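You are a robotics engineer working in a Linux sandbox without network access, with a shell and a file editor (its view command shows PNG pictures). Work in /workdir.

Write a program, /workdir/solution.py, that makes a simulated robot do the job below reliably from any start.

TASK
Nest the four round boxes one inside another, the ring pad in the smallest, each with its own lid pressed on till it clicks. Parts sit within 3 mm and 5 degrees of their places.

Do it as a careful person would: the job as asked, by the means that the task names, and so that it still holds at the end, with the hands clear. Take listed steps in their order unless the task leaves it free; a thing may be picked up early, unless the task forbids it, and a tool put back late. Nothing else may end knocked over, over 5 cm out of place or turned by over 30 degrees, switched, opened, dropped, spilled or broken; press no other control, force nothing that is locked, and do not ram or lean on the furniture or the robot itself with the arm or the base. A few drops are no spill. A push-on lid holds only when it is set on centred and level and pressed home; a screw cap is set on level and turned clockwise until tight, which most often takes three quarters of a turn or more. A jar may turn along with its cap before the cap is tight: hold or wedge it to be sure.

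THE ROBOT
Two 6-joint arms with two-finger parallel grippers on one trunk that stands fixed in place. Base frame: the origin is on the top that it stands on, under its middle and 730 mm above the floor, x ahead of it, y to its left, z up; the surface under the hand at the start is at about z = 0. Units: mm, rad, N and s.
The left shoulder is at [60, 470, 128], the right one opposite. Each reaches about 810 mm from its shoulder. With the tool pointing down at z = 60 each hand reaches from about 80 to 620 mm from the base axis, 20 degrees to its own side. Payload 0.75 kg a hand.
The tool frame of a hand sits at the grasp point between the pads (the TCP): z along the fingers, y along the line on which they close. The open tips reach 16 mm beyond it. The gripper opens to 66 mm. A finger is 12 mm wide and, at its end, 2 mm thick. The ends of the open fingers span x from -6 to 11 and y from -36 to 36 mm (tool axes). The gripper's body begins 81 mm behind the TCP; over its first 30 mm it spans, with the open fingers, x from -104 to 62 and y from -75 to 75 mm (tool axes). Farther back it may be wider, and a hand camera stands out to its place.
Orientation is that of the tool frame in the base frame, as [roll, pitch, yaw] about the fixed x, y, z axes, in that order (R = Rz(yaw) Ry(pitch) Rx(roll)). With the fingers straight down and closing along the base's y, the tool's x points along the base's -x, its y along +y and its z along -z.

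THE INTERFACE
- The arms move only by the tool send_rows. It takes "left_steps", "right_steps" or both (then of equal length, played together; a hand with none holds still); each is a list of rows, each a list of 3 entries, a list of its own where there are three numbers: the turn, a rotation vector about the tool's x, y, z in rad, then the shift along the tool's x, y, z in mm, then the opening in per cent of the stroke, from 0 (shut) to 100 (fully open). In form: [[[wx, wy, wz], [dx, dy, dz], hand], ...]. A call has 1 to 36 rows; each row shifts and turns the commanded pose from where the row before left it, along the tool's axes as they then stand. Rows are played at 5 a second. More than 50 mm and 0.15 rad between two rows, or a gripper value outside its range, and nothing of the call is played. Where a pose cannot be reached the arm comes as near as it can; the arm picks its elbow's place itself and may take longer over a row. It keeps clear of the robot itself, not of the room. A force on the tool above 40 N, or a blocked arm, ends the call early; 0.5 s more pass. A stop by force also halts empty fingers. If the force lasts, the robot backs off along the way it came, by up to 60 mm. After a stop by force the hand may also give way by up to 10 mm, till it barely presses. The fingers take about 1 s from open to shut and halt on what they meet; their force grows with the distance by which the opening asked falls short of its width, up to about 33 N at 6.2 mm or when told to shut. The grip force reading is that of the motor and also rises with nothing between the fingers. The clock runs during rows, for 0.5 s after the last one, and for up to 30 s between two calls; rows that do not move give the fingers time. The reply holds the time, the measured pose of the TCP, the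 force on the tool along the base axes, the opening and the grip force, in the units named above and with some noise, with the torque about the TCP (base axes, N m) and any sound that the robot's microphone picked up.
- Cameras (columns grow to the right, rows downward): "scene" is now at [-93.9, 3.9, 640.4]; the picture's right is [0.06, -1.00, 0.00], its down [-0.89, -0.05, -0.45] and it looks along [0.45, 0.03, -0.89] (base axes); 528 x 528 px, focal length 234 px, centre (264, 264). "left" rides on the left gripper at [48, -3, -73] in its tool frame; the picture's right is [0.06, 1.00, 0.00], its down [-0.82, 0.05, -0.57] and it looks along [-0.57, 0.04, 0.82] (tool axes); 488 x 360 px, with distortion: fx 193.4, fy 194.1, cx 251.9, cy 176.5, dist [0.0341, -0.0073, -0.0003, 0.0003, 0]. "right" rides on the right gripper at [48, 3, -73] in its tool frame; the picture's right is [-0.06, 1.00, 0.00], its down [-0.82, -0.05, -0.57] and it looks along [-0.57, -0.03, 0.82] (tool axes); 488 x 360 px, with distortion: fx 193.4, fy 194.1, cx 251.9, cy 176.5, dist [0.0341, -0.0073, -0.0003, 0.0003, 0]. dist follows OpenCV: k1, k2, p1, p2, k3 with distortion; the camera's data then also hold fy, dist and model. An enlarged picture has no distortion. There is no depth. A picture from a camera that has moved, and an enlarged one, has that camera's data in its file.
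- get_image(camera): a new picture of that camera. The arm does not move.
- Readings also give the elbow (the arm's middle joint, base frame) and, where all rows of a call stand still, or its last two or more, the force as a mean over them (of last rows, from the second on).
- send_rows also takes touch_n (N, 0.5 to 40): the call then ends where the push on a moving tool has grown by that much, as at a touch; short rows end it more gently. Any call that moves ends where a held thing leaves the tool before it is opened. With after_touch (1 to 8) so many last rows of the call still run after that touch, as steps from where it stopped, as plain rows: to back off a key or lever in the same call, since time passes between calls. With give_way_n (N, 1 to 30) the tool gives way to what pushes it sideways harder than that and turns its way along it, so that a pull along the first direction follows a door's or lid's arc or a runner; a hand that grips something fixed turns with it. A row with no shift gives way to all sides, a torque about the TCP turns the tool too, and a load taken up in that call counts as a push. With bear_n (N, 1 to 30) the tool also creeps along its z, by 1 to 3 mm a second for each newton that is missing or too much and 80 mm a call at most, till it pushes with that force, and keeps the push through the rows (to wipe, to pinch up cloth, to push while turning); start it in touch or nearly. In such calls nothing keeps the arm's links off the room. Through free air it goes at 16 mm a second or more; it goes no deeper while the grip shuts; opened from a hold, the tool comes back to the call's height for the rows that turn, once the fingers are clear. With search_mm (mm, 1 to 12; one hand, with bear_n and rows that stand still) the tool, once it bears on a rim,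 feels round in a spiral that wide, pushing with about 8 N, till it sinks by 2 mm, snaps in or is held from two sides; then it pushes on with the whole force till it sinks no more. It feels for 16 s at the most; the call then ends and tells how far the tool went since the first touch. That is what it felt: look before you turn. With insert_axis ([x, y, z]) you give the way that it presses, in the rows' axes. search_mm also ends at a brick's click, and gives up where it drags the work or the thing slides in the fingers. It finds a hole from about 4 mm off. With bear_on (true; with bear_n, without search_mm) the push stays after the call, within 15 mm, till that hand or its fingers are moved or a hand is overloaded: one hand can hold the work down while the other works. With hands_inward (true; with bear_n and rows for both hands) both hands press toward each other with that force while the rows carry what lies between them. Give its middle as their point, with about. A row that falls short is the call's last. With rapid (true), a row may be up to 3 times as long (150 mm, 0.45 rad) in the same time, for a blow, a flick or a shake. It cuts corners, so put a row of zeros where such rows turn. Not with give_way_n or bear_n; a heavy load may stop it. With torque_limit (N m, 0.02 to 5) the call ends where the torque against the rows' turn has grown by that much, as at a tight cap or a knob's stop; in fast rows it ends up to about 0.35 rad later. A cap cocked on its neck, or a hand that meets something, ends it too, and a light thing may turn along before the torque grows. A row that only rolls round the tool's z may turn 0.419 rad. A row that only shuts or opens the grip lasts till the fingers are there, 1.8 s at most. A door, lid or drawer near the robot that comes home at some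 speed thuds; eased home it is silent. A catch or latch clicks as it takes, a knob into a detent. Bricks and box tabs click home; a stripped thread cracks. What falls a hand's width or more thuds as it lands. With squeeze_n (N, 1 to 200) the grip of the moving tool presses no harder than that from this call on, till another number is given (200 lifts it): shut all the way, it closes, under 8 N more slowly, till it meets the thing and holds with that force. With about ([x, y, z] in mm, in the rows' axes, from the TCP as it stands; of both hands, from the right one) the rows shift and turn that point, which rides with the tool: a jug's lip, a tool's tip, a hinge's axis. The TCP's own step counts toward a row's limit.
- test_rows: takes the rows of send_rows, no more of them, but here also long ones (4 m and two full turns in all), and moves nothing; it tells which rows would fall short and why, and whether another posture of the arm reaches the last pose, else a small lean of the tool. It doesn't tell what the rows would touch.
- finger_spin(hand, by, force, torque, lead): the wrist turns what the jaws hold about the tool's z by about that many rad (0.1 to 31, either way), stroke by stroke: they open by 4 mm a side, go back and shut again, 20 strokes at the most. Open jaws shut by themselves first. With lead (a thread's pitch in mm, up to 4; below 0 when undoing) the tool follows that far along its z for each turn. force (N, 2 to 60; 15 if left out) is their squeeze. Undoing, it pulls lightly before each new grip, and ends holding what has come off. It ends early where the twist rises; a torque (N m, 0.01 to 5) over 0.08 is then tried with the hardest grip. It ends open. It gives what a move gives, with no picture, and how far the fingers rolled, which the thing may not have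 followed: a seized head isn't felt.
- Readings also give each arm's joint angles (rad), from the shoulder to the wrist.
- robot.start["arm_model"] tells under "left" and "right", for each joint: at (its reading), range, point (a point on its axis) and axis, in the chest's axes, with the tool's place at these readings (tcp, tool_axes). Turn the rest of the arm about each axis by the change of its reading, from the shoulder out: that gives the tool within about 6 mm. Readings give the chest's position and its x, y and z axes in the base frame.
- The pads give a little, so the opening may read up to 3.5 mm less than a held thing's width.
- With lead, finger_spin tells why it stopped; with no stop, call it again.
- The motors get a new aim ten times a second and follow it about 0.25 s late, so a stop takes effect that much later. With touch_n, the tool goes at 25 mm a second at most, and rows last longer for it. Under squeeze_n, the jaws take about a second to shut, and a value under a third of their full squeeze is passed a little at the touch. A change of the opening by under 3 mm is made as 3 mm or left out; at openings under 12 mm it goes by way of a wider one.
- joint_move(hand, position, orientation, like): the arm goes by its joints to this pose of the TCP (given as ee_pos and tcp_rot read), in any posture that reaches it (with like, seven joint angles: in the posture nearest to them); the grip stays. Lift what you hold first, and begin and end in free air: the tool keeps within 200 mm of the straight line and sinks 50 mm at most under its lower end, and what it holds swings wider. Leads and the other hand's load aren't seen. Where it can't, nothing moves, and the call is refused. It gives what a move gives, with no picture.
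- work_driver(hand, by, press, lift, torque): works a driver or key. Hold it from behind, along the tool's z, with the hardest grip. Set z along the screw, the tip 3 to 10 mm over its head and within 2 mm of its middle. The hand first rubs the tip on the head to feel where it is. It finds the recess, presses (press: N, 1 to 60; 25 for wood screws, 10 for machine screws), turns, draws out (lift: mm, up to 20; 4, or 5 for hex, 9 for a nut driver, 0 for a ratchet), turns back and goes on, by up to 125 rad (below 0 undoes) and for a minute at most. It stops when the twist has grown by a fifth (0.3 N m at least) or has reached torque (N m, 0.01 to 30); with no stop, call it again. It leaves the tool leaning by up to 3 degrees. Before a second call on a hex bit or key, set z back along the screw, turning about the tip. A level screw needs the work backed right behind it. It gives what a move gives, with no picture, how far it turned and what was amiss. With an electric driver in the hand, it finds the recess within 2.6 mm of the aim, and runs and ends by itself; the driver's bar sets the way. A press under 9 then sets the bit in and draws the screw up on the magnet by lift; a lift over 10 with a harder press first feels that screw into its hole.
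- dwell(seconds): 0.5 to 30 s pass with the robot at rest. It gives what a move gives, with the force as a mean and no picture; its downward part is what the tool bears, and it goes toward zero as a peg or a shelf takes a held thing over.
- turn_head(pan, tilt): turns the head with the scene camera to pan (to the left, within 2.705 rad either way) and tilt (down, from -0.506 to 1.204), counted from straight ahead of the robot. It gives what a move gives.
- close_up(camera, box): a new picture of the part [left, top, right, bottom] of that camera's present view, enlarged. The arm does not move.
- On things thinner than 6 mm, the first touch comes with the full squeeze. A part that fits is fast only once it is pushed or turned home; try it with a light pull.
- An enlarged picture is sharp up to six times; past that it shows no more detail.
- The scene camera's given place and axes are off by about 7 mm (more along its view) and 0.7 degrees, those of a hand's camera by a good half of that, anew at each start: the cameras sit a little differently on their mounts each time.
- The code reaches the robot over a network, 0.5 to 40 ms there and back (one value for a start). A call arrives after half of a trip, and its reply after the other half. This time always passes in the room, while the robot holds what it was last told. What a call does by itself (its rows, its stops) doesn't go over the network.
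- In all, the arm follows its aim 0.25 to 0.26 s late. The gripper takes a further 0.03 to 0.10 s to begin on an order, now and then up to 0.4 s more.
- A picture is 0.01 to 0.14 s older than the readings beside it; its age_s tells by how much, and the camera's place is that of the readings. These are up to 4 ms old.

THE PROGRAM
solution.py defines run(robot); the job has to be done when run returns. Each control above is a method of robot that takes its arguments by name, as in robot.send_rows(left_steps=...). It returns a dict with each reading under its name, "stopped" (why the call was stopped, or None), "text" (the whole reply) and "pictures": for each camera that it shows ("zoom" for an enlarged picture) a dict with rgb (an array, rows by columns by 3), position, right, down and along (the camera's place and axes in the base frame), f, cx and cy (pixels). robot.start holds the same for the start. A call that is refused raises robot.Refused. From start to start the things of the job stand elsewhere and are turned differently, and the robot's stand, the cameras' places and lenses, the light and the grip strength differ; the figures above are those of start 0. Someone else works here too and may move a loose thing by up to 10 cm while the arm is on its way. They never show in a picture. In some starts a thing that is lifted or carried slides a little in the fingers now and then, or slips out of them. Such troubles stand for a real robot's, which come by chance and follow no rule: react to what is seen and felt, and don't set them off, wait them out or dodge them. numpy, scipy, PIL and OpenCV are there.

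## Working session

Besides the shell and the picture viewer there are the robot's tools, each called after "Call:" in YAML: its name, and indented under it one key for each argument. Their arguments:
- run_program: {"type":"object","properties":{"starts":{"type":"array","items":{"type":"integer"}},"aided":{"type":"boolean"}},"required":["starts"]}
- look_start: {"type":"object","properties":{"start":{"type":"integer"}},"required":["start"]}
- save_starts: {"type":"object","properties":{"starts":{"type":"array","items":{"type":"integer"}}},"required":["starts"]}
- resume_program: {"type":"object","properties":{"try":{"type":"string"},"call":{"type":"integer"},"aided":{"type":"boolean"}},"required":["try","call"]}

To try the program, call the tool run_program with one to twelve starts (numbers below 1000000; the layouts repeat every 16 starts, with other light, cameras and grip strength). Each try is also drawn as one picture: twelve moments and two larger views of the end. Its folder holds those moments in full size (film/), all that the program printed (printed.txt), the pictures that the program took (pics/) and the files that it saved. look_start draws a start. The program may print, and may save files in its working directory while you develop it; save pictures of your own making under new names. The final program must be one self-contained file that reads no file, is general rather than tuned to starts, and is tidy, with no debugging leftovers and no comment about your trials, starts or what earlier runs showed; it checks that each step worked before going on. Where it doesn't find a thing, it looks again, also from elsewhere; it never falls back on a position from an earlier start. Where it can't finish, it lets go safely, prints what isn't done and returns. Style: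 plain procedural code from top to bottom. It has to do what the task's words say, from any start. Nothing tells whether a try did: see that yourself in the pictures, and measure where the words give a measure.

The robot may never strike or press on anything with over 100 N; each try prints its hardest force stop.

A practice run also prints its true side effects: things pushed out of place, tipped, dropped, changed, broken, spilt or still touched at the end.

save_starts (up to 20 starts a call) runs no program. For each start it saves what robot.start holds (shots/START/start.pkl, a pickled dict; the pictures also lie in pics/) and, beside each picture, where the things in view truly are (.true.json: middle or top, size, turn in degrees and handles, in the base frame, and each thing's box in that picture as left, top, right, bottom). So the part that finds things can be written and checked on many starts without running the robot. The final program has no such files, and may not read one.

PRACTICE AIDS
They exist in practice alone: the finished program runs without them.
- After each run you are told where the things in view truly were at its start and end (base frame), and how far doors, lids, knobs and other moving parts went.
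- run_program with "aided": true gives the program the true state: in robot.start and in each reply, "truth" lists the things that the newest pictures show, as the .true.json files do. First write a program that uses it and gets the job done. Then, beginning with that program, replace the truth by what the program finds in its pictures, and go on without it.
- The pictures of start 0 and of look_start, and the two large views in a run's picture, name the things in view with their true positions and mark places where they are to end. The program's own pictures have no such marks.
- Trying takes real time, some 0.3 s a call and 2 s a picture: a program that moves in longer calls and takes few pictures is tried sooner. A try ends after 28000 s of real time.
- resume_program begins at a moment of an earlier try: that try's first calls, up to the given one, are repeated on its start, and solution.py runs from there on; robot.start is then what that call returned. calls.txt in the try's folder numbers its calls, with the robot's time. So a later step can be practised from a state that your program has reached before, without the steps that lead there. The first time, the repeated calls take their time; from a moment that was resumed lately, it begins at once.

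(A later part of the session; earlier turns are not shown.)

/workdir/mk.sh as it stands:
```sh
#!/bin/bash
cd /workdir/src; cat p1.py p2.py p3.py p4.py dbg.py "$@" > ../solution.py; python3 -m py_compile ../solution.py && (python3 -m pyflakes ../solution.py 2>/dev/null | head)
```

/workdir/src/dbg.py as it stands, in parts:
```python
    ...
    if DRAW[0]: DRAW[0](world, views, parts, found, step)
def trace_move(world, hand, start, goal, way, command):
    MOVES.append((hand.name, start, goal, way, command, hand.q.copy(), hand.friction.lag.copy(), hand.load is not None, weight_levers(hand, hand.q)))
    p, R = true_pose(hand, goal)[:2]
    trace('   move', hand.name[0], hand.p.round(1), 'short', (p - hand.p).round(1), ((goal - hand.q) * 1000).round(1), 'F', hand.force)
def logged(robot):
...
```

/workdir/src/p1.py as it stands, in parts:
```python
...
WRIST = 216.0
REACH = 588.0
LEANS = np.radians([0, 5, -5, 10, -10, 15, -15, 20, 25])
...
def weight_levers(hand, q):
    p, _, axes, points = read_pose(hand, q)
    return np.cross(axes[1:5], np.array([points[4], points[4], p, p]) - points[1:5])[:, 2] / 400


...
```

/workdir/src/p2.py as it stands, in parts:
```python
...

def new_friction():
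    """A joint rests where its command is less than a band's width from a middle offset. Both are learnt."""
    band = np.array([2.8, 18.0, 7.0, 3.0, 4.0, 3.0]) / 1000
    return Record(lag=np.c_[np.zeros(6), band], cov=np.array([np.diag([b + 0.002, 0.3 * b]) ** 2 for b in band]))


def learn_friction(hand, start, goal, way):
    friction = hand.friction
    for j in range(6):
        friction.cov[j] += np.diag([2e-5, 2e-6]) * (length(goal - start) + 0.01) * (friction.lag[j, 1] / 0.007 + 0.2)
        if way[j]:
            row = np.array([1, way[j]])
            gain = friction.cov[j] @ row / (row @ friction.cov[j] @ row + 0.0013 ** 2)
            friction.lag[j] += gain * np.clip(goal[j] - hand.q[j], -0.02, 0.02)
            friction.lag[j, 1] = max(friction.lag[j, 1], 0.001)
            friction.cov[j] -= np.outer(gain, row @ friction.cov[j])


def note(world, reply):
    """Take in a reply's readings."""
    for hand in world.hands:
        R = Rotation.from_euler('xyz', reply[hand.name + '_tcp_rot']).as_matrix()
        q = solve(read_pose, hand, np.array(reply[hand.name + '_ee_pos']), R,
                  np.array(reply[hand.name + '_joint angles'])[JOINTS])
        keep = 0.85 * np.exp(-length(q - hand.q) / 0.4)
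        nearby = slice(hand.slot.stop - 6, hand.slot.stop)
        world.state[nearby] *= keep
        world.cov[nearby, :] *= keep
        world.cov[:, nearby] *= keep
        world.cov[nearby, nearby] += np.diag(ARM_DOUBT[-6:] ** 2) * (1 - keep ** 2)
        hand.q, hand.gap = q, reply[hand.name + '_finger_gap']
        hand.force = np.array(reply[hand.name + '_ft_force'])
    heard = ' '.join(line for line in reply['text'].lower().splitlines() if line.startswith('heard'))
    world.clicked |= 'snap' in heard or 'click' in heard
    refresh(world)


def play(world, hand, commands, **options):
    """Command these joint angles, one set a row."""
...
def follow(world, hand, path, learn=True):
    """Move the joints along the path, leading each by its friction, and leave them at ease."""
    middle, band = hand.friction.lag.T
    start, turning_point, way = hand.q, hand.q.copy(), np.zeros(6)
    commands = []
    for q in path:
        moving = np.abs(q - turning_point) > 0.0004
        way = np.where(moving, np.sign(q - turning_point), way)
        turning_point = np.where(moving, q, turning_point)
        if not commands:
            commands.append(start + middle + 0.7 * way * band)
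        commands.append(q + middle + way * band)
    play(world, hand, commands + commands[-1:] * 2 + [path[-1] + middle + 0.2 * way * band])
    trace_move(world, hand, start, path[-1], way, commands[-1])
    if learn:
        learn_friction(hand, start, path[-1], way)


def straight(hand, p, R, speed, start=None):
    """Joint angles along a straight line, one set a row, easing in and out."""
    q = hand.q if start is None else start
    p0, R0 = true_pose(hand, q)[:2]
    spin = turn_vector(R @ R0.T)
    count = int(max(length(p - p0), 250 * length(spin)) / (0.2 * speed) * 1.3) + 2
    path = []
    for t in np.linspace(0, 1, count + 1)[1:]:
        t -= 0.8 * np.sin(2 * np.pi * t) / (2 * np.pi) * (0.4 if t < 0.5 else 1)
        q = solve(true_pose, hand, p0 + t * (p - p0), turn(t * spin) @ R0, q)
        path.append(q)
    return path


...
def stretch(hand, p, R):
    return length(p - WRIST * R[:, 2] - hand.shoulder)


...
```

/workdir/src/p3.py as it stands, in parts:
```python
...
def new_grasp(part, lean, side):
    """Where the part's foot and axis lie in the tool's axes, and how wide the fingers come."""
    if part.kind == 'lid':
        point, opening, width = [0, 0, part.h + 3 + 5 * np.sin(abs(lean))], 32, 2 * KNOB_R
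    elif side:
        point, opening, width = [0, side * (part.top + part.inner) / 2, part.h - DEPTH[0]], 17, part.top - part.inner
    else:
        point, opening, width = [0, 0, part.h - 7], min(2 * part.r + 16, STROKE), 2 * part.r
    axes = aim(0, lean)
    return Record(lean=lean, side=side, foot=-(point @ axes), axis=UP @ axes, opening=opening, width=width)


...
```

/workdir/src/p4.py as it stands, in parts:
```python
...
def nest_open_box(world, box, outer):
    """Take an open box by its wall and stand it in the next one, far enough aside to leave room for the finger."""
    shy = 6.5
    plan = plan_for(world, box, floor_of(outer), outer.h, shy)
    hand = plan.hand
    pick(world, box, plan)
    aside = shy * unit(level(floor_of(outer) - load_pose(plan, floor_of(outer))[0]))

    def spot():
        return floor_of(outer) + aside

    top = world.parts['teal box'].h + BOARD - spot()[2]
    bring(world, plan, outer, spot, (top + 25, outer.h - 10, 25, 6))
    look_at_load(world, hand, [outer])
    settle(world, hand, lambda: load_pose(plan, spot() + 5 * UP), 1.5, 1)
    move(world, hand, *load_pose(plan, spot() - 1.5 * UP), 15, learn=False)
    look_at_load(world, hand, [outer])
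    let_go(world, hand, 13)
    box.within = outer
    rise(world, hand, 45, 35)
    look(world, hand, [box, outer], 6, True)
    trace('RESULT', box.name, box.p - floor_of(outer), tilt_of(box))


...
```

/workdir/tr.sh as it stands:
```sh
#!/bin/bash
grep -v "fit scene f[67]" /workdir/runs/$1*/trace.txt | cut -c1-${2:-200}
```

```bash
cd /workdir && ./tr.sh 014 | grep -E "PICK|DEPTH|gap|held|ERR|TEXT" | cut -c1-190
```

```text
   31 PICK pink box right lean 0.000 side -1 bearings 1.052 1.052 cost 0.000
   41 gap 2.200 of 2.750
   41 DEPTH 22 true 21.710
   44    pink box [ 168.45 -280.25   31.23] axis [7.75 3.19] sd [0.73 0.52 1.05 4.73 3.81] held [ 0.45 56.65 49.19] [   1.39   -3.9  -999.99]
   44    pink box [ 168.44 -280.24   31.21] axis [7.49 3.16] sd [0.5  0.4  0.69 4.4  3.59] held [ 0.47 56.67 49.23] [   1.7    -3.51 -999.99]
   47    pink box [ 168.9  -281.33   52.83] axis [3.72 4.71] sd [0.47 0.41 0.76 4.44 3.62] held [ 0.48 56.3  49.41] [    0.43     0.84 -1000.  ]
   47    pink box [ 168.93 -281.35   52.84] axis [3.61 4.86] sd [0.4  0.37 0.6  4.19 3.48] held [ 0.5  56.28 49.41] [    0.44     1.24 -1000.  ]
   51    pink box [ 168.4  -279.26   12.24] axis [6.6  1.83] sd [0.44 0.37 0.58 4.18 3.57] held [ 0.26 56.3  49.52] [    1.56     0.33 -1000.  ]
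   57 PICK pink box right lean 0.000 side -1 bearings 1.045 1.045 cost 0.000
   67 gap 1.900 of 2.750
   67 DEPTH 16 true 14.565
   70    pink box [ 169.53 -280.63   31.  ] axis [9.39 2.43] sd [0.36 0.34 0.45 3.98 3.51] held [ 0.8  56.65 56.71] [   3.63   -4.02 -999.99]
   70    pink box [ 169.56 -280.64   30.97] axis [9.12 2.5 ] sd [0.33 0.31 0.38 3.79 3.39] held [ 0.79 56.64 56.72] [   3.64   -3.88 -999.99]
   72    pink box [ 169.74 -281.1    52.84] axis [4.08 3.13] sd [0.34 0.33 0.45 3.88 3.42] held [ 0.77 56.43 56.82] [    2.42    -1.13 -1000.  ]
   72    pink box [ 169.7  -281.14   52.93] axis [4.16 3.36] sd [0.31 0.31 0.38 3.7  3.33] held [ 0.83 56.42 56.73] [    2.18    -0.98 -1000.  ]
   76    pink box [ 170.19 -280.02   12.62] axis [0.9  5.68] sd [0.36 0.32 0.4  3.73 3.42] held [ 0.77 56.35 56.63] [    2.98    -0.82 -1000.  ]
   83 PICK pink box right lean 0.000 side -1 bearings 1.045 1.045 cost 0.000
   93 gap 1.600 of 2.750
   93 DEPTH 12 true 10.759
   95    TEXT 72 stopped in row 8 (right hand): the held thing left the tool; the commanded pose is now the measured one ['stopped in row 8 (right hand): the held thing left the tool; the co
   95 ERR the right arm was stopped: stopped in row 8 (right hand): the held thing left the tool; the commanded pose is now the measured one
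   99 PICK pink box right lean 0.000 side -1 bearings 1.025 1.025 cost 0.000
  108 gap 1.600 of 2.750
  108 DEPTH 9 true 7.931
  111    pink box [ 181.44 -284.58   19.91] axis [-83.53  44.22] sd [0.28 0.21 0.33 3.25 9.71] held [-1.46 49.56 74.41] [   8.46   91.36 -995.78]
  111    pink box [ 181.63 -284.66   19.65] axis [-84.19  43.94] sd [0.23 0.17 0.22 2.95 4.21] held [-1.5  49.36 74.73] [   8.87   92.52 -995.67]
  114    pink box [ 181.8  -284.57   42.25] axis [-82.23  45.4 ] sd [0.26 0.2  0.28 3.22 9.82] held [-1.63 49.47 74.65] [  10.27   92.85 -995.63]
  114    pink box [ 182.01 -284.55   42.05] axis [-82.77  45.31] sd [0.23 0.17 0.21 2.86 4.17] held [-1.7  49.32 74.87] [  10.55   93.72 -995.54]
  117    pink box [ 174.93 -281.61   12.48] axis [-5.32  1.08] sd [0.25 0.18 0.22 2.82 4.16] held [-1.57 49.33 74.96] [   9.1    94.34 -995.5 ]
  124 PICK yellow box left lean 0.000 side 1 bearings -0.731 -0.731 cost 0.150
  139 gap 1.900 of 2.650
  139 DEPTH 22 true 22.032
  142    yellow box [387.98 174.76  22.95] axis [24.28 -9.66] sd [0.16 0.21 0.23 4.6  4.11] held [ -0.22 -38.55  28.04] [  -5.26   11.14 -999.92]
  142    yellow box [387.98 174.77  23.05] axis [ 23.51 -10.43] sd [0.15 0.18 0.19 4.34 3.72] held [ -0.22 -38.45  27.92] [  -5.28    9.95 -999.94]
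  145    yellow box [387.3  174.33  45.13] axis [ 18.75 -10.87] sd [0.15 0.19 0.19 4.36 3.84] held [ -0.32 -38.35  27.91] [  -2.      6.57 -999.98]
  145    yellow box [387.3  174.33  45.21] axis [ 19.07 -11.46] sd [0.14 0.17 0.17 4.11 3.58] held [ -0.31 -38.31  27.83] [  -2.64    6.37 -999.98]
  148    yellow box [388.49 175.22  10.88] axis [ 4.13 -2.13] sd [0.15 0.19 0.2  4.28 3.65] held [ -0.23 -38.27  27.83] [  -3.31    6.71 -999.97]
  154 PICK yellow box left lean 0.000 side -1 bearings -0.733 -0.733 cost 0.000
  165 gap 1.900 of 2.650
  165 DEPTH 16 true 15.158
  167    yellow box [390.18 173.07  29.73] axis [ 4.87 -4.26] sd [0.19 0.28 0.3  6.75 5.18] held [ 0.3  38.51 34.09] [    0.34    -0.9  -1000.  ]
  167    yellow box [390.14 173.06  29.88] axis [ 4.3 -6.1] sd [0.17 0.22 0.25 5.87 4.66] held [ 0.36 38.49 33.97] [   -0.34    -2.27 -1000.  ]
  170    yellow box [390.6  173.01  51.11] axis [ 4.48 -9.52] sd [0.17 0.26 0.29 6.45 4.49] held [ 0.34 38.66 34.14] [  -2.3    -3.96 -999.99]
  170    yellow box [390.55 172.96  51.29] axis [  4.04 -10.27] sd [0.16 0.21 0.24 5.63 4.14] held [ 0.4  38.58 33.98] [  -2.35   -4.65 -999.99]
  174    yellow box [389.76 172.4   12.29] axis [ 1.81 -1.35] sd [0.17 0.22 0.26 5.93 4.75] held [ 0.39 38.58 34.13] [  -1.65   -3.25 -999.99]
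  180 PICK yellow box left lean 0.000 side -1 bearings -0.735 -0.735 cost 0.000
  190 gap 1.900 of 2.650
  190 DEPTH 12 true 10.921
  192    yellow box [388.14 172.09  30.34] axis [ 5.63 -4.79] sd [0.18 0.26 0.29 6.39 4.62] held [ 0.39 38.59 38.26] [  -4.69   -2.5  -999.99]
  192    yellow box [388.13 172.05  30.42] axis [ 5.35 -4.89] sd [0.16 0.21 0.24 5.64 4.25] held [ 0.41 38.58 38.2 ] [  -4.35   -2.58 -999.99]
  195    yellow box [388.36 172.    53.47] axis [ 4.68 -5.91] sd [0.17 0.24 0.28 5.97 4.34] held [ 0.44 38.6  38.35] [  -4.77   -1.44 -999.99]
  195    yellow box [388.35 171.93  53.58] axis [ 3.88 -5.87] sd [0.15 0.2  0.24 5.3  4.  ] held [ 0.45 38.54 38.22] [  -4.28   -2.08 -999.99]
  199    yellow box [390.62 169.99  12.98] axis [ 2.12 -2.67] sd [0.17 0.21 0.25 5.75 4.5 ] held [ 0.57 38.55 38.42] [  -6.34   -1.58 -999.98]
  205 PICK yellow box left lean 0.000 side -1 bearings -0.725 -0.725 cost 0.000
  215 gap 1.600 of 2.650
  215 DEPTH 9 true 10.017
  218    yellow box [393.45 174.9   30.35] axis [ 6.57 -3.05] sd [0.17 0.25 0.28 5.95 4.35] held [ 0.01 38.5  39.3 ] [    0.94    -0.87 -1000.  ]
  218    yellow box [393.42 174.89  30.42] axis [ 6.28 -3.12] sd [0.16 0.2  0.24 5.33 4.03] held [ 0.05 38.47 39.25] [    1.22    -0.98 -1000.  ]
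  221    yellow box [393.6  175.52  51.51] axis [ 7.8  -6.53] sd [0.17 0.23 0.27 5.51 4.22] held [ 0.02 38.61 39.37] [    0.86    -1.95 -1000.  ]
  221    yellow box [393.53 175.46  51.73] axis [ 7.34 -6.64] sd [0.15 0.19 0.24 5.06 3.91] held [ 0.03 38.5  39.17] [    1.21    -2.38 -1000.  ]
  224    yellow box [392.81 174.6   12.92] axis [0.55 0.97] sd [0.16 0.21 0.25 5.71 4.23] held [ 0.07 38.46 39.26] [    0.58    -1.22 -1000.  ]
```

```bash
cd /workdir && sed -i 's/part.h - DEPTH\[0\]\], 17/part.h - 11 - part.r \/ 9], 17/' src/p3.py && sed -i 's/shy = 6.5/shy = 9.0/; s/let_go(world, hand, 13)/let_go(world, hand, 12.5)/' src/p4.py && ./mk.sh x2.py && grep -n "part.r / 9" solution.py
```

```text
843:        point, opening, width = [0, side * (part.top + part.inner) / 2, part.h - 11 - part.r / 9], 17, part.top - part.inner
```

Call:
run_program:
  starts: [5]
  aided: true

```text
start 5: the program crashed; ended at 111 s after 75 calls; force stops 0; side effects: none; picture: runs/015_start5/film.png
truly, at the start (base frame, mm): pink round box middle [170.0, -280.0, 45.0], turned -28.0 degrees; yellow round box middle [390.0, 170.0, 34.0], turned -90.0 degrees; purple round box middle [190.0, -120.0, 22.0], turned -90.0 degrees; ring pad middle [147.0, -23.0, 20.0], turned 41.0 degrees; teal round lid middle [219.0, 325.0, 28.0], turned 31.0 degrees; pink round lid middle [392.0, -256.0, 26.0], turned -48.0 degrees; yellow round lid middle [426.0, 288.0, 25.0], turned 28.0 degrees; purple round lid middle [405.0, -105.0, 23.0], turned -90.0 degrees; teal round box middle [295.0, 5.0, 57.0], turned -90.0 degrees; round box board middle [295.0, 5.0, 5.0], turned 90.0 degrees
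truly, at the end (base frame, mm): pink round box middle [304.0, 4.0, 48.0], turned -10.0 degrees; yellow round box middle [297.0, -2.0, 40.0], turned -95.0 degrees; purple round box middle [190.0, -120.0, 22.0], turned -90.0 degrees; ring pad middle [147.0, -23.0, 20.0], turned 41.0 degrees; teal round lid middle [219.0, 325.0, 28.0], turned 31.0 degrees; pink round lid middle [392.0, -256.0, 26.0], turned -48.0 degrees; yellow round lid middle [426.0, 288.0, 25.0], turned 28.0 degrees; purple round lid middle [405.0, -105.0, 23.0], turned -90.0 degrees; teal round box middle [295.0, 5.0, 57.0], turned -90.0 degrees; round box board middle [295.0, 5.0, 5.0], turned 90.0 degrees
Traceback (most recent call last):
  File "solution.py", line 1172, in run
    insert_pad(world, P['grey pad'], P['purple box']); checkpoint(world, 'pad')
    ~~~~~~~~~~^^^^^^^^^^^^^^^^^^^^^^^^^^^^^^^^^^^^^^^
  File "solution.py", line 1043, in insert_pad
    plan = plan_for(world, pad, rim_of(box) - 11 * UP, 40)
  File "solution.py", line 1012, in plan_for
    raise RuntimeError(f'no hand can take the {part.name} to its place')
RuntimeError: no hand can take the grey pad to its place
```

```bash
cd /workdir && ./tr.sh 015 | sed -n '22,$p' | cut -c1-180
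```

```text
   31 PICK pink box right lean 0.000 side 1 bearings 1.054 1.377 cost 2.243
   35    move r [ 119.6 -251.   118.6] short [-0.1  0.2  1.3] [ 2.8 -1.  -3.8 -2.5  4.9  6. ] F [-2.9 -2.9 -2.7]
   35    fit right f327 pib:176/179 pub:57/57 pil:30/36
   35    pink box [ 168.59 -278.81   10.17] axis [11.03 -1.67] sd [2.45 2.42 0.77 6.62 4.21]
   37    move r [ 121.  -249.9   87. ] short [-0.6 -1.2  0.6] [-0.4 -4.5  1.8  1.5  4.  -0.2] F [2.1 5.6 3.3]
   37    fit right f295 pib:101/102 pub:66/80 pil:10/12
   37    pink box [ 168.59 -278.9    10.14] axis [10.55 -1.14] sd [2.45 2.42 0.74 5.35 3.54]
   40    move r [ 119.5 -251.5   66. ] short [ 0.6  0.4 -0.5] [-2.   3.3 -0.9 -0.2 -1.9  0.1] F [-0.2  2.7  1.6]
   41 gap 2.400 of 2.750
   44    move r [ 120.  -252.3   94.5] short [-0.2  0.8  1.5] [ 1.9 -5.7 -0.8  0.2 -1.1 -2. ] F [ 2.   8.1 -2. ]
   44    fit right f193 teb:23/23 pib:46/47 pub:52/52 tel:0/18 pil:27/38
   44    pink box [ 168.02 -280.68   38.42] axis [15.68  3.43] sd [0.46 0.34 1.13 6.83 9.52] held [ -0.05 -56.2   55.8 ] [   1.33   -4.24 -999.99]
   51    move r [248.4  15.4 183.2] short [-1.   0.8  1.6] [ 2.  -5.2  3.9  1.  -5.7 -2.3] F [-10.8 -27.4 -12.8]
   51    fit right f193 teb:204/214 pib:89/90 yeb:35/35 pub:67/67 pul:161/185 grp:50/72
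   51    pink box [304.53   4.27 128.64] axis [-4.24 -0.6 ] sd [0.39 0.33 0.85 6.39 7.96] held [  0.25 -56.33  55.6 ] [   -0.59    -2.43 -1000.  ]
   51    teal box [294.15   7.34   9.  ] axis [ 0.99 -0.3 ] sd [2.77 2.66 0.17 1.47 1.5 ]
   54    move r [246.5  17.3 140.1] short [ 1.1 -0.5 12.7] [ -2.2 -17.7 -11.7  -0.7   9.3   0.7] F [ 7.8 19.2  3.7]
   54    fit right f193 teb:170/180 pib:88/94 yeb:9/9 pub:106/108 pul:137/164 grp:41/68
   54    pink box [301.48   5.76  84.49] axis [ 4.29 18.39] sd [0.34 0.33 0.79 6.79 7.57] held [  0.02 -56.5   55.63] [    0.12     0.42 -1000.  ]
   54    teal box [294.16   7.28   9.  ] axis [ 1.66 -0.22] sd [2.77 2.66 0.17 1.49 1.52]
   57    move r [247.4  16.5  92.9] short [ 0.2 -0.1 -0.2] [ 0.9  1.8 -2.3 -3.   2.2 -0.6] F [ 7.4 20.6  3.8]
   57    fit right f193 teb:123/132 pib:39/45 yeb:1/1 pub:138/140 pul:65/82 grp:42/68
   57    pink box [302.59   5.81  37.23] axis [ 2.88 -1.36] sd [0.48 0.38 0.92 6.93 8.9 ] held [  0.01 -56.32  55.51] [   -0.96    -0.28 -1000.  ]
   57    teal box [294.14   7.2    9.  ] axis [ 1.8  -0.01] sd [2.77 2.65 0.18 1.53 1.58]
   60    move r [248.4  17.1  75.8] short [-0.7 -0.8 -2.3] [-0.  -1.5 10.5  2.  -7.8  0.9] F [ 3.2 11.4  3.2]
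   60    fit right f193 teb:102/115 pib:41/43 pub:139/140 pul:0/13 grp:37/62
   60    pink box [304.04   6.41  20.4 ] axis [-1.88 -2.15] sd [0.46 0.34 0.91 6.44 8.56] held [ -0.05 -56.31  55.45] [    0.95    -0.95 -1000.  ]
   60    teal box [294.11   7.17   9.  ] axis [1.88 0.08] sd [2.77 2.65 0.18 1.56 1.65]
   62    move r [247.9  16.3  74.1] short [-0.2  0.1 -1.7] [-0.2 -0.9  7.3  1.9 -8.7  0.8] F [-2.1 -2.9 -1.9]
   64    move r [247.9  16.5  67.6] short [-0.3 -0.2 -1.7] [ 0.8  1.3  3.5 -0.8 -3.5 -2.8] F [ 4.5 13.3  6.7]
   64    fit right f193 teb:97/104 pib:38/42 pub:138/140 grp:36/61
   64    pink box [303.21   5.63  12.24] axis [ 0.17 -2.55] sd [0.47 0.34 0.94 6.98 8.95] held [ -0.03 -56.36  55.46] [    2.25    -1.17 -1000.  ]
   64    teal box [294.1    7.11   9.  ] axis [1.96 0.15] sd [2.77 2.65 0.19 1.6  1.71]
   70    move r [247.8  15.2 110.3] short [0.5 1.2 2.3] [ -0.8   5.7 -17.7   2.   12.3  -2.7] F [-1.6 -5.9 -5.2]
   70    fit right f193 teb:136/137 pib:170/179 yeb:5/5 pub:139/140 tel:21/29 yel:18/26 pul:97/125 grp:49/75
   70    pink box [303.46   5.53  12.61] axis [ 1.04 -0.34] sd [1.62 1.6  0.58 6.98 5.46]
   70    teal box [294.4    6.86   9.01] axis [2.1  0.23] sd [1.64 1.6  0.19 1.61 1.73]
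   70 RESULT pink box [ 9.05 -1.33  0.59] 0.001
   70 CHECKPOINT pink call 46
   70 PICK yellow box left lean 0.000 side 1 bearings -0.732 -0.826 cost 2.550
   76    move r [ 329.7 -451.1  189.6] short [ 0.1 -0.2 -5.6] [ 0.8 16.6  3.5 -1.8 -0.   2.8] F [4.9 1.8 1.8]
   80    move l [413.8 200.2  95.2] short [2.1 1.3 1.3] [-3.5 -0.8 -3.2 -3.6  0.4  3.5] F [-12.5   7.8  -3.6]
   80    fit left f402 teb:22/23 yeb:200/204 yel:35/36
   80    yellow box [389.98 172.99   9.09] axis [4.75 0.74] sd [1.7  1.56 0.72 5.69 8.28]
   82    move l [417.8 201.2  64. ] short [-2.   0.3  0.8] [ 0.5 -5.   5.4  3.6  1.8 -3.3] F [ 0.6 -1.5  1.8]
   82    fit left f372 teb:16/23 yeb:191/198
   82    yellow box [389.99 172.93   9.16] axis [2.18 0.83] sd [1.7  1.55 0.66 4.73 6.57]
   85    move l [415.7 201.4  43.3] short [ 0.   0.  -0.4] [ 0.2  4.3 -5.5 -0.7  6.8 -2.2] F [-5.4  2.8  1. ]
   86 gap 1.900 of 2.650
   89    move l [415.3 202.1  65.7] short [ 0.4 -0.6  7.5] [ -0.2 -19.3   4.5   1.9  -4.1  -2.2] F [ 1.5 -0.9 -3. ]
   89    fit left f193 teb:109/126 pib:87/90 yeb:338/361 tel:16/24 pil:25/77 yel:253/263 pul:43/171
   89    fit left f193 teb:112/126 pib:87/90 yeb:339/361 tel:16/24 yel:253/263
   89    yellow box [389.29 173.33  31.66] axis [21.61 -9.47] sd [0.16 0.19 0.22 4.47 3.93] held [ -0.2  -38.46  34.13] [  -5.53    8.06 -999.95]
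   94    move l [325.1  26.7 161. ] short [-0.1 -1.   2.7] [  1.6   0.5 -10.   -1.    4.2   5.2] F [-5.2  7.  -4. ]
   94    fit left f293 teb:282/284 pib:225/349 yeb:308/348 pub:181/200 pul:163/185
   94    yellow box [297.67  -0.25 126.71] axis [ 1.63 -5.37] sd [0.14 0.17 0.2  4.18 3.58] held [ -0.3  -38.41  34.  ] [  -3.08    5.23 -999.98]
   94    pink box [303.8    5.59  12.4 ] axis [0.55 1.1 ] sd [1.37 1.39 0.31 3.61 3.61]
   98    move l [325.8  23.4 112.5] short [-0.7  2.4 -0.7] [-1.5 -5.8 12.4  0.8 -1.1 -4.6] F [  7.  -11.4   2.3]
   98    fit left f292 teb:252/253 pib:201/228 yeb:299/336 pub:150/153 pul:165/189
   98    yellow box [298.42  -3.35  78.65] axis [-5.87  4.29] sd [0.15 0.18 0.19 4.33 3.69] held [ -0.27 -38.3   33.93] [  -2.17    4.25 -999.99]
   98    pink box [303.83   5.59  12.4 ] axis [0.83 1.6 ] sd [1.37 1.38 0.28 3.06 3.25]
  102    move l [324.6  26.2  72.3] short [ 0.4 -0.4  2.1] [ 0.2 -5.3  2.2 -0.7 -3.9 -0.3] F [-0.3  2.5 -2. ]
  102    fit left f193 teb:209/212 pib:214/242 yeb:243/270 pub:134/136 pil:0/21 pul:159/185
  102    yellow box [296.8    0.16  38.36] axis [ 4.5  -6.64] sd [0.2  0.27 0.25 5.88 4.91] held [ -0.22 -38.28  34.  ] [  -3.3     3.7  -999.99]
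  102    pink box [303.86   5.64  12.36] axis [1.63 0.83] sd [1.37 1.38 0.26 2.69 3.02]
  104    move l [324.8  25.5  54.8] short [0.2 0.2 0.7] [-0.9 -1.9  1.   1.  -0.4  0.8] F [-2.1  4.5 -1.9]
  104    fit left f193 teb:197/202 pib:150/182 yeb:213/244 pub:135/136 pil:0/9 pul:158/185
  104    yellow box [297.    -0.63  20.57] axis [-3.5  -1.76] sd [0.22 0.27 0.25 6.17 5.25] held [ -0.3  -38.23  34.04] [   -1.17     1.35 -1000.  ]
  104    pink box [303.88   5.65  12.39] axis [1.64 0.59] sd [1.37 1.38 0.26 2.51 2.85]
  106    move l [324.9  25.7  49.6] short [ 0.2  0.  -1.6] [-0.1  3.   0.1 -0.9 -1.7  2.5] F [ 1.8 -3.8  2.7]
  106    fit left f193 teb:181/195 pib:141/165 yeb:204/229 pub:134/136 pul:160/185
  106    yellow box [296.65  -0.75  15.53] axis [3.03 5.55] sd [0.21 0.32 0.27 7.18 5.26] held [ -0.29 -38.52  33.98] [  -0.41    6.36 -999.98]
  106    pink box [303.91   5.65  12.43] axis [1.66 0.31] sd [1.37 1.38 0.26 2.39 2.73]
  111    move l [324.5  24.7  94. ] short [ 0.1  0.5 -0.8] [-0.4 -1.1  4.6 -0.9 -3.2  5.2] F [-2.9  5.8 -5. ]
  111    fit left f303 teb:206/217 pib:263/293 yeb:307/334 pub:135/136 pul:160/185
  111    yellow box [296.69  -0.85  15.59] axis [0.58 0.03] sd [1.14 1.14 0.29 4.39 6.56]
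  111    pink box [303.92   5.49  12.41] axis [1.98 0.25] sd [1.14 1.14 0.25 2.27 2.52]
  111 RESULT yellow box [-7.22 -6.34  0.18] 0.001
  111 CHECKPOINT yellow call 75
```

View /workdir/runs/015_start5/film.png

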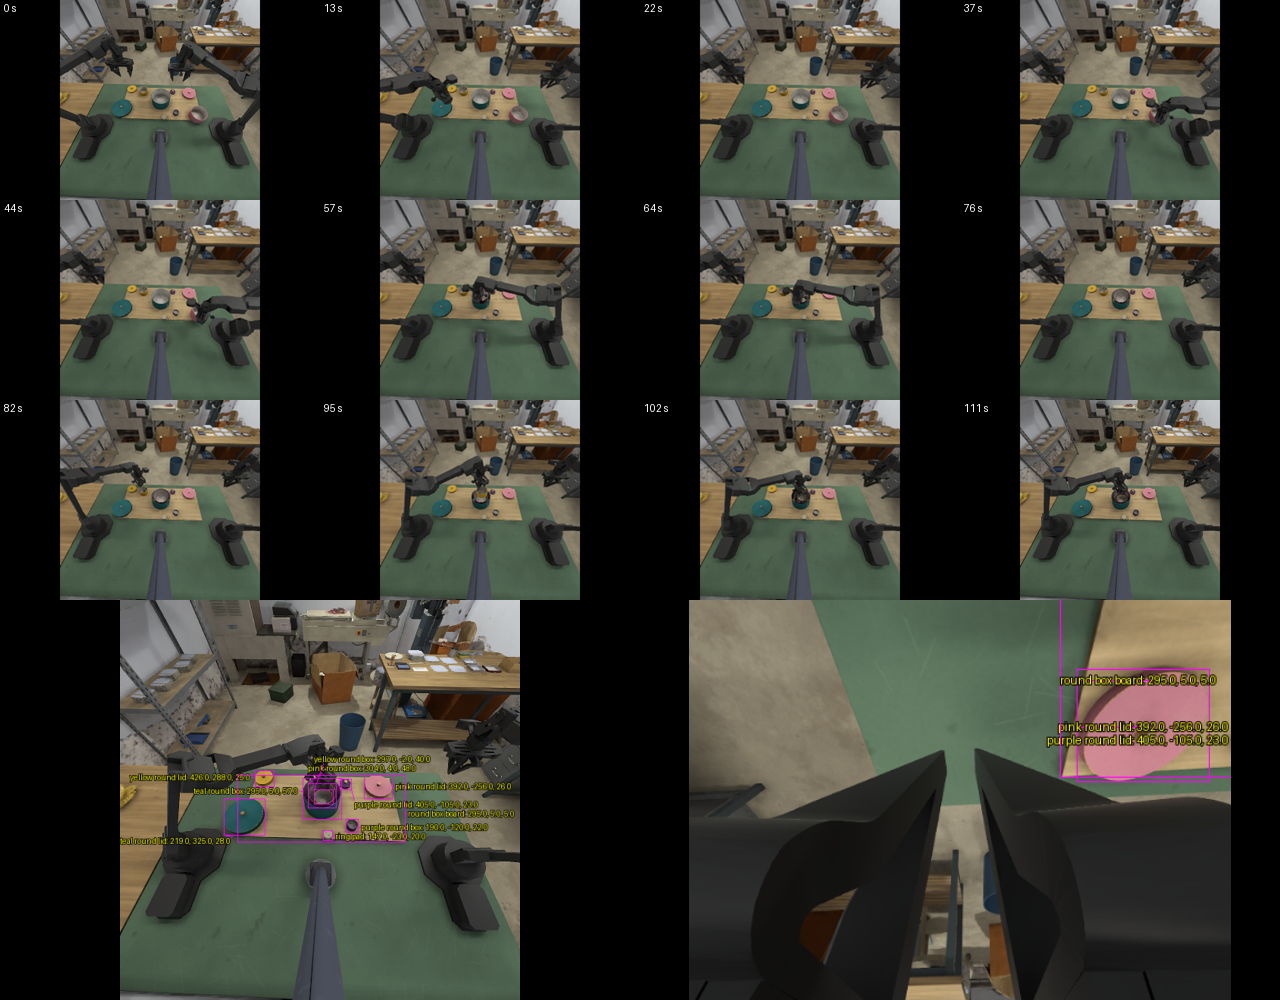

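```bash
cd /workdir && cat > dev/k2.py <<'E'
import pickle,sys,numpy as np
np.set_printoptions(precision=1,suppress=True,linewidth=200)
for d in sys.argv[2:]:
    M=pickle.load(open(d+'/moves.pkl','rb'))
    j=int(sys.argv[1])
    for n in ('left','right'):
        print(d,n)
        for name,start,goal,way,cmd,q,lag,load,lev in M:
            if name==n: print('%2d d%7.1f lagobs %6.1f pred %6.1f short %6.1f lev %.2f q %.2f %s'%(way[j],(goal-start)[j]*1e3,(cmd-q)[j]*1e3,(cmd-goal)[j]*1e3,(goal-q)[j]*1e3,lev[min(max(j-1,0),3)],q[j],'L' if load else ''))
E
python3 dev/k2.py 1 runs/014_start5 | awk 'NR<=200' | paste - - | column -t -s$'\t' | head -70
```

```text
bash: column: command not found
```

```bash
cd /workdir && cat > dev/k3.py <<'E'
import pickle,sys,numpy as np,cv2,glob
W=400;H=300
img=np.full((2*H,3*W,3),255,np.uint8)
for d in sys.argv[1:]:
    M=pickle.load(open(glob.glob('/workdir/runs/'+d+'*')[0]+'/moves.pkl','rb'))
    for name,start,goal,way,cmd,q,lag,load,lev in M:
        r=0 if name=='left' else 1
        for c,(j,xf,xl,xh,yl,yh) in enumerate([(1,lambda:-lev[0],.5,1.4,-55,15),(2,lambda:np.log10(abs((goal-start)[2])+1e-4),-4,0.3,-40,30),(1,lambda:np.log10(abs((goal-start)[1])+1e-4),-4,0.3,-55,15)]):
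            x=c*W+int((xf()-xl)/(xh-xl)*W);y=r*H+int((1-((cmd-q)[j]*1e3-yl)/(yh-yl))*H)
            col={1:(0,0,255),-1:(255,0,0),0:(0,160,0)}[int(way[j])]
            cv2.circle(img,(x,y),3,col,-1 if load else 1)
            for v in range(-50,31,10):
                if yl<v<yh:
                    yy=r*H+int((1-(v-yl)/(yh-yl))*H);cv2.putText(img,str(v),(c*W+2,yy),0,.35,(0,0,0));img[yy,c*W:c*W+W:6]=120
img[:,W]=0;img[:,2*W]=0;img[H]=0
cv2.imwrite('/tmp/k3.png',img)
E
python3 dev/k3.py 011 014 015
```

```text
(no output)
```

View /tmp/k3.png

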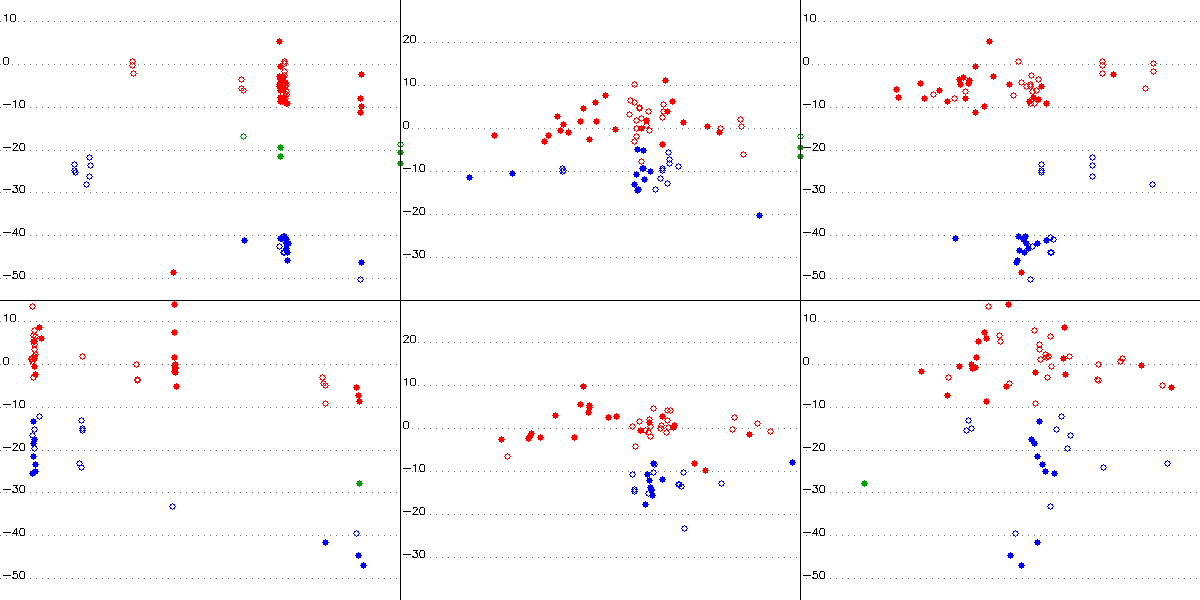

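```bash
cd /workdir && cat > dev/k4.py <<'E'
import pickle,sys,numpy as np,glob
from scipy.optimize import minimize
np.set_printoptions(precision=2,suppress=True,linewidth=200)
seqs=[]
for d in sys.argv[1:]:
  for dd in glob.glob('/workdir/runs/'+d+'*'):
    M=pickle.load(open(dd+'/moves.pkl','rb'))
    for n in ('left','right'): seqs.append([m for m in M if m[0]==n])
def run(j,th,ret=False):
    c0,m0,b0=th[:3];sc,sb,sr,ell,sw,sa=np.exp(th[3:9])
    nll=0;errs=[]
    for seq in seqs:
        # state: const, band scale, ripple common, ripple band
        x=np.array([0,0,0,0.]);P=np.diag([sc,sb,sr,sa])**2
        for m in seq:
            name,start,goal,way,cmd,q,lag,load,lev=m[:9]
            if len(m)>9 and not m[9]: continue
            L=abs(lev[0]) if j==1 else 1
            k=np.exp(-(abs(goal-start)[j]+.1*np.linalg.norm(goal-start))/ell)
            x[2:]*=k;P[2:]*=k;P[:,2:]*=k;P[2,2]+=sr**2*(1-k*k);P[3,3]+=sa**2*(1-k*k)
            if way[j]==0: continue
            h=np.array([1,way[j]*L,1,way[j]])
            e=(cmd-q)[j]*1e3-(c0+L*(m0+way[j]*b0))-h@x
            S=h@P@h+sw**2
            nll+=.5*np.log(S)+2.5*np.log(1+e*e/S/4)
            errs.append((e,(goal-q)[j]*1e3))
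            K=P@h/S;x=x+K*np.clip(e,-3*S**.5,3*S**.5);P=P-np.outer(K,h@P)
    if ret: return np.array(errs)
    return nll+.02*np.sum((th[3:]-np.log([2,1,2,.1,1,1]))**2)+(0 if j==1 else m0**2)
for j in range(6):
    th=np.r_[[0,5,-5,0,0,0][j],[0,-25,0,0,0,0][j],[3,17,7,3,4,3][j],np.log([2,1,2,.1,1,1])]
    r=minimize(lambda t:run(j,t),th,method='L-BFGS-B',options=dict(maxiter=30))
    e=run(j,r.x,True)
    print(j,r.x[:3],'sc,sb,sr,ell,sw,sa',np.exp(r.x[3:]),'med new/old',np.median(abs(e),0),'p90',np.percentile(abs(e),90,0),len(e))
E
python3 dev/k4.py 011 014 015
```

```text
0 [-0.55 -0.    1.72] sc,sb,sr,ell,sw,sa [0.2  0.12 1.05 0.07 0.26 0.79] med new/old [0.83 0.86] p90 [2.34 3.19] 90
1 [  5.61 -24.99  16.28] sc,sb,sr,ell,sw,sa [0.59 0.13 1.43 0.3  2.16 1.48] med new/old [2.11 3.14] p90 [ 5.52 11.64] 134
2 [-5.16  0.    6.47] sc,sb,sr,ell,sw,sa [0.82 0.11 1.97 0.03 0.34 1.88] med new/old [1.86 2.41] p90 [5.38 6.96] 135
3 [0.02 0.   2.15] sc,sb,sr,ell,sw,sa [0.6  0.11 1.03 0.47 1.22 0.65] med new/old [1.26 1.19] p90 [2.88 3.56] 108
4 [-0.5   0.    4.17] sc,sb,sr,ell,sw,sa [0.3  0.11 1.97 1.62 2.33 0.1 ] med new/old [2.14 2.41] p90 [5.04 5.55] 138
5 [-0.37  0.    1.69] sc,sb,sr,ell,sw,sa [0.21 0.67 1.56 0.19 2.17 0.14] med new/old [2.13 2.46] p90 [4.74 5.78] 122
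```

```bash
cd /workdir && cat > dev/k5.py <<'E'
import pickle,sys,numpy as np,glob
np.set_printoptions(precision=2,suppress=True,linewidth=200)
M=[]
for d in sys.argv[1:]:
  for dd in glob.glob('/workdir/runs/'+d+'*'): M+=pickle.load(open(dd+'/moves.pkl','rb'))
for j in range(6):
  for n in ('left','right'):
    D=[m for m in M if m[0]==n and m[3][j]!=0 and abs(m[5]-m[1])[j]>.002]
    q=np.array([m[5][j] for m in D]);way=np.array([m[3][j] for m in D]);y=np.array([(m[4]-m[5])[j]*1e3 for m in D]);L=np.array([abs(m[8][0]) if j==1 else 1 for m in D])
    A=np.c_[np.ones(len(q)),L,way*L];r=y-A@np.linalg.lstsq(A,y,rcond=None)[0];ok=abs(r)<12
    q,way,y,L,A=q[ok],way[ok],y[ok],L[ok],A[ok]
    s0=np.std(y-A@np.linalg.lstsq(A,y,rcond=None)[0]);out=[]
    for sg in (1,way):
        res=[]
        for N in np.arange(2,600,.5):
            B=np.c_[A,sg*np.sin(N*q),sg*np.cos(N*q)];res.append((np.std(y-B@np.linalg.lstsq(B,y,rcond=None)[0]),N))
        out.append(np.array(sorted(res)[:3]).ravel())
    print(j,n,len(q),'sd %.2f'%s0,*out)
E
python3 dev/k5.py 011 014 015
```

```text
0 left 25 sd 1.45 [  1.09 368.5    1.09 368.     1.1   99.  ] [  1.14 249.     1.16 248.5    1.16 249.5 ]
0 right 38 sd 1.94 [  1.61 249.     1.62 249.5    1.63 248.5 ] [  1.76 349.5    1.76 350.     1.77 349.  ]
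1 left 63 sd 2.39 [  2.05 348.     2.06 347.5    2.06 348.5 ] [  2.24 290.     2.24 290.5    2.24 289.5 ]
1 right 59 sd 4.00 [ 3.59 57.    3.59 56.5   3.61 57.5 ] [  3.41 586.     3.42 586.5    3.43 585.5 ]
2 left 70 sd 3.64 [  3.4 113.    3.4 497.    3.4 497.5] [  3.23 116.     3.23 115.5    3.24 116.5 ]
2 right 64 sd 3.51 [  3.02  10.5    3.06  11.     3.11 364.  ] [  3.14 397.     3.17 396.5    3.17 397.5 ]
3 left 35 sd 2.67 [ 2.23 40.    2.23 40.5   2.23 39.5 ] [ 2.31 42.    2.31 42.5   2.31 41.5 ]
3 right 43 sd 1.86 [ 1.67 31.    1.67 31.5   1.67 30.5 ] [  1.73 588.     1.73 588.5    1.73 587.5 ]
4 left 71 sd 3.44 [  3.23 586.     3.23 585.5    3.24 586.5 ] [  3.23 402.5    3.23 402.     3.23 521.5 ]
4 right 64 sd 3.43 [  2.91 452.     2.92 452.5    2.93 451.5 ] [ 3.16 93.5   3.16 93.    3.17 94.  ]
5 left 43 sd 2.67 [  2.01 157.     2.02 157.5    2.02 156.5 ] [  2.07 516.     2.07 516.5    2.08 515.5 ]
5 right 47 sd 3.51 [  2.98 167.     2.98 166.5    3.   104.5 ] [  2.82 221.5    2.83 221.     2.86 222.  ]
```

```bash
cd /workdir && python3 - <<'E'
p='src/p2.py';s=open(p).read()
i=s.index("def new_friction");j=s.index("def note(")
s=s[:i]+'''def new_friction():
    """A joint rests short of its command by an offset, a share of its load, and a band in the way it came."""
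    lag = np.array([[0, 0, 2.2], [5.5, -25, 16.3], [-5.2, 0, 6.5], [0, 0, 2.4], [0, 0, 4.1], [0, 0, 2.0]]) / 1000
    return Record(lag=lag, cov=np.array([np.diag(0.2 * np.abs(row) + [0.001, 0, 0]) ** 2 for row in lag]))


def lag_terms(hand, q, way):
    load = np.r_[1, abs(weight_levers(hand, q)[0]), 1, 1, 1, 1]
    return np.c_[np.ones(6), load, load * way]


def command_for(hand, q, way):
    return q + np.sum(hand.friction.lag * lag_terms(hand, q, way), axis=1)


def learn_friction(hand, goal, way):
    friction = hand.friction
    for j, row in enumerate(lag_terms(hand, goal, way)):
        friction.cov[j] += np.diag([0.0005, 0, 0.0002]) ** 2
        if way[j]:
            gain = friction.cov[j] @ row / (row @ friction.cov[j] @ row + 0.0028 ** 2)
            friction.lag[j] += gain * np.clip(goal[j] - hand.q[j], -0.01, 0.01)
            friction.cov[j] -= np.outer(gain, row @ friction.cov[j])


'''+s[j:]
i=s.index("    middle, band = hand.friction.lag.T");j=s.index("def straight(")
s=s[:i]+'''    start, turning_point, way = hand.q, hand.q.copy(), np.zeros(6)
    commands = []
    for q in path:
        moving = np.abs(q - turning_point) > 0.0004
        way = np.where(moving, np.sign(q - turning_point), way)
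        turning_point = np.where(moving, q, turning_point)
        if not commands:
            commands.append(command_for(hand, start, 0.7 * way))
        commands.append(command_for(hand, q, way))
    play(world, hand, commands + commands[-1:] * 2 + [command_for(hand, path[-1], 0.2 * way)])
    trace_move(world, hand, start, path[-1], way, commands[-1], learn)
    if learn:
        learn_friction(hand, path[-1], way)


'''+s[j:]
open(p,'w').write(s)
p='src/dbg.py';s=open(p).read()
s=s.replace("way, command):","way, command, learn):").replace("weight_levers(hand, hand.q)))","weight_levers(hand, hand.q), learn))").replace("'F', hand.force)","'F', hand.force, 'st %.0f' % stretch(hand, p, R))")
open(p,'w').write(s)
E
sed -i 's/REACH = 588.0/REACH = 575.0/' src/p1.py; sed -i 's/plan_for(world, pad, rim_of(box) - 11 \* UP, 40)/plan_for(world, pad, rim_of(box) - 8 * UP, 40)/' src/p4.py; cat dev/t11.py
```

```text
from off import *
import time
S=load()
for d in sorted(glob.glob('../runs/009*')+glob.glob('../runs/010*')):
    if len(sys.argv)>1 and d[-2:] not in sys.argv[1:]: continue
    L=loadlog(d);st=start_of(d,L)
    ks=[k for k,e in enumerate(L) if e['call']=='close_up' and e['kw']['camera']=='scene']
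    it=iter(ks)
    robot=S.Record(start=st,close_up=lambda **kw:{'pictures':{'zoom':pic(d,next(it))}})
    w=S.new_world(robot);S.note(w,[e['r'] for e in L if e['call']=='send_rows'][-1])
    t=time.time();S.TRACE.clear();views=S.survey(w);t=time.time()-t
    truth={tname(x['name']):x for k in [0]+ks for x in L[k]['r']['truth']}
    out=[]
    for n,p in w.parts.items():
        if not p.known: out.append(n+' MISSING');continue
        c=p.p+p.R[:,2]*(p.h+(14 if p.kind=='lid' else 0))/2
        out.append('%s%s %s %d/%d t%.0f/%.0f'%(n[:2],n.split()[1][0],(c-truth[n]['centre']).round().astype(int),p.met,p.expected,np.degrees(S.angle_between(p.R[:,2],S.UP)),truth[n].get('tilt',0) or 0))
    print(d[-2:],'%.1fs'%t,len(S.TRACE),' '.join(out))
    if len(sys.argv)>1: print('\n'.join(S.TRACE));mont([overlay(S,w,v,k=1.3) for v in views],2,'m.png',1)
    if len(sys.argv)>1:
        def dr(world,views,parts,found,step): mont([overlay(S,world,v,found,step,k=2.2)[150:900,(400 if i==0 else 0):(1160 if i==0 else 760)] for i,v in enumerate(views)],2,'m.png',1)
        S.DRAW[0]=dr;S.observe(w,views)
```

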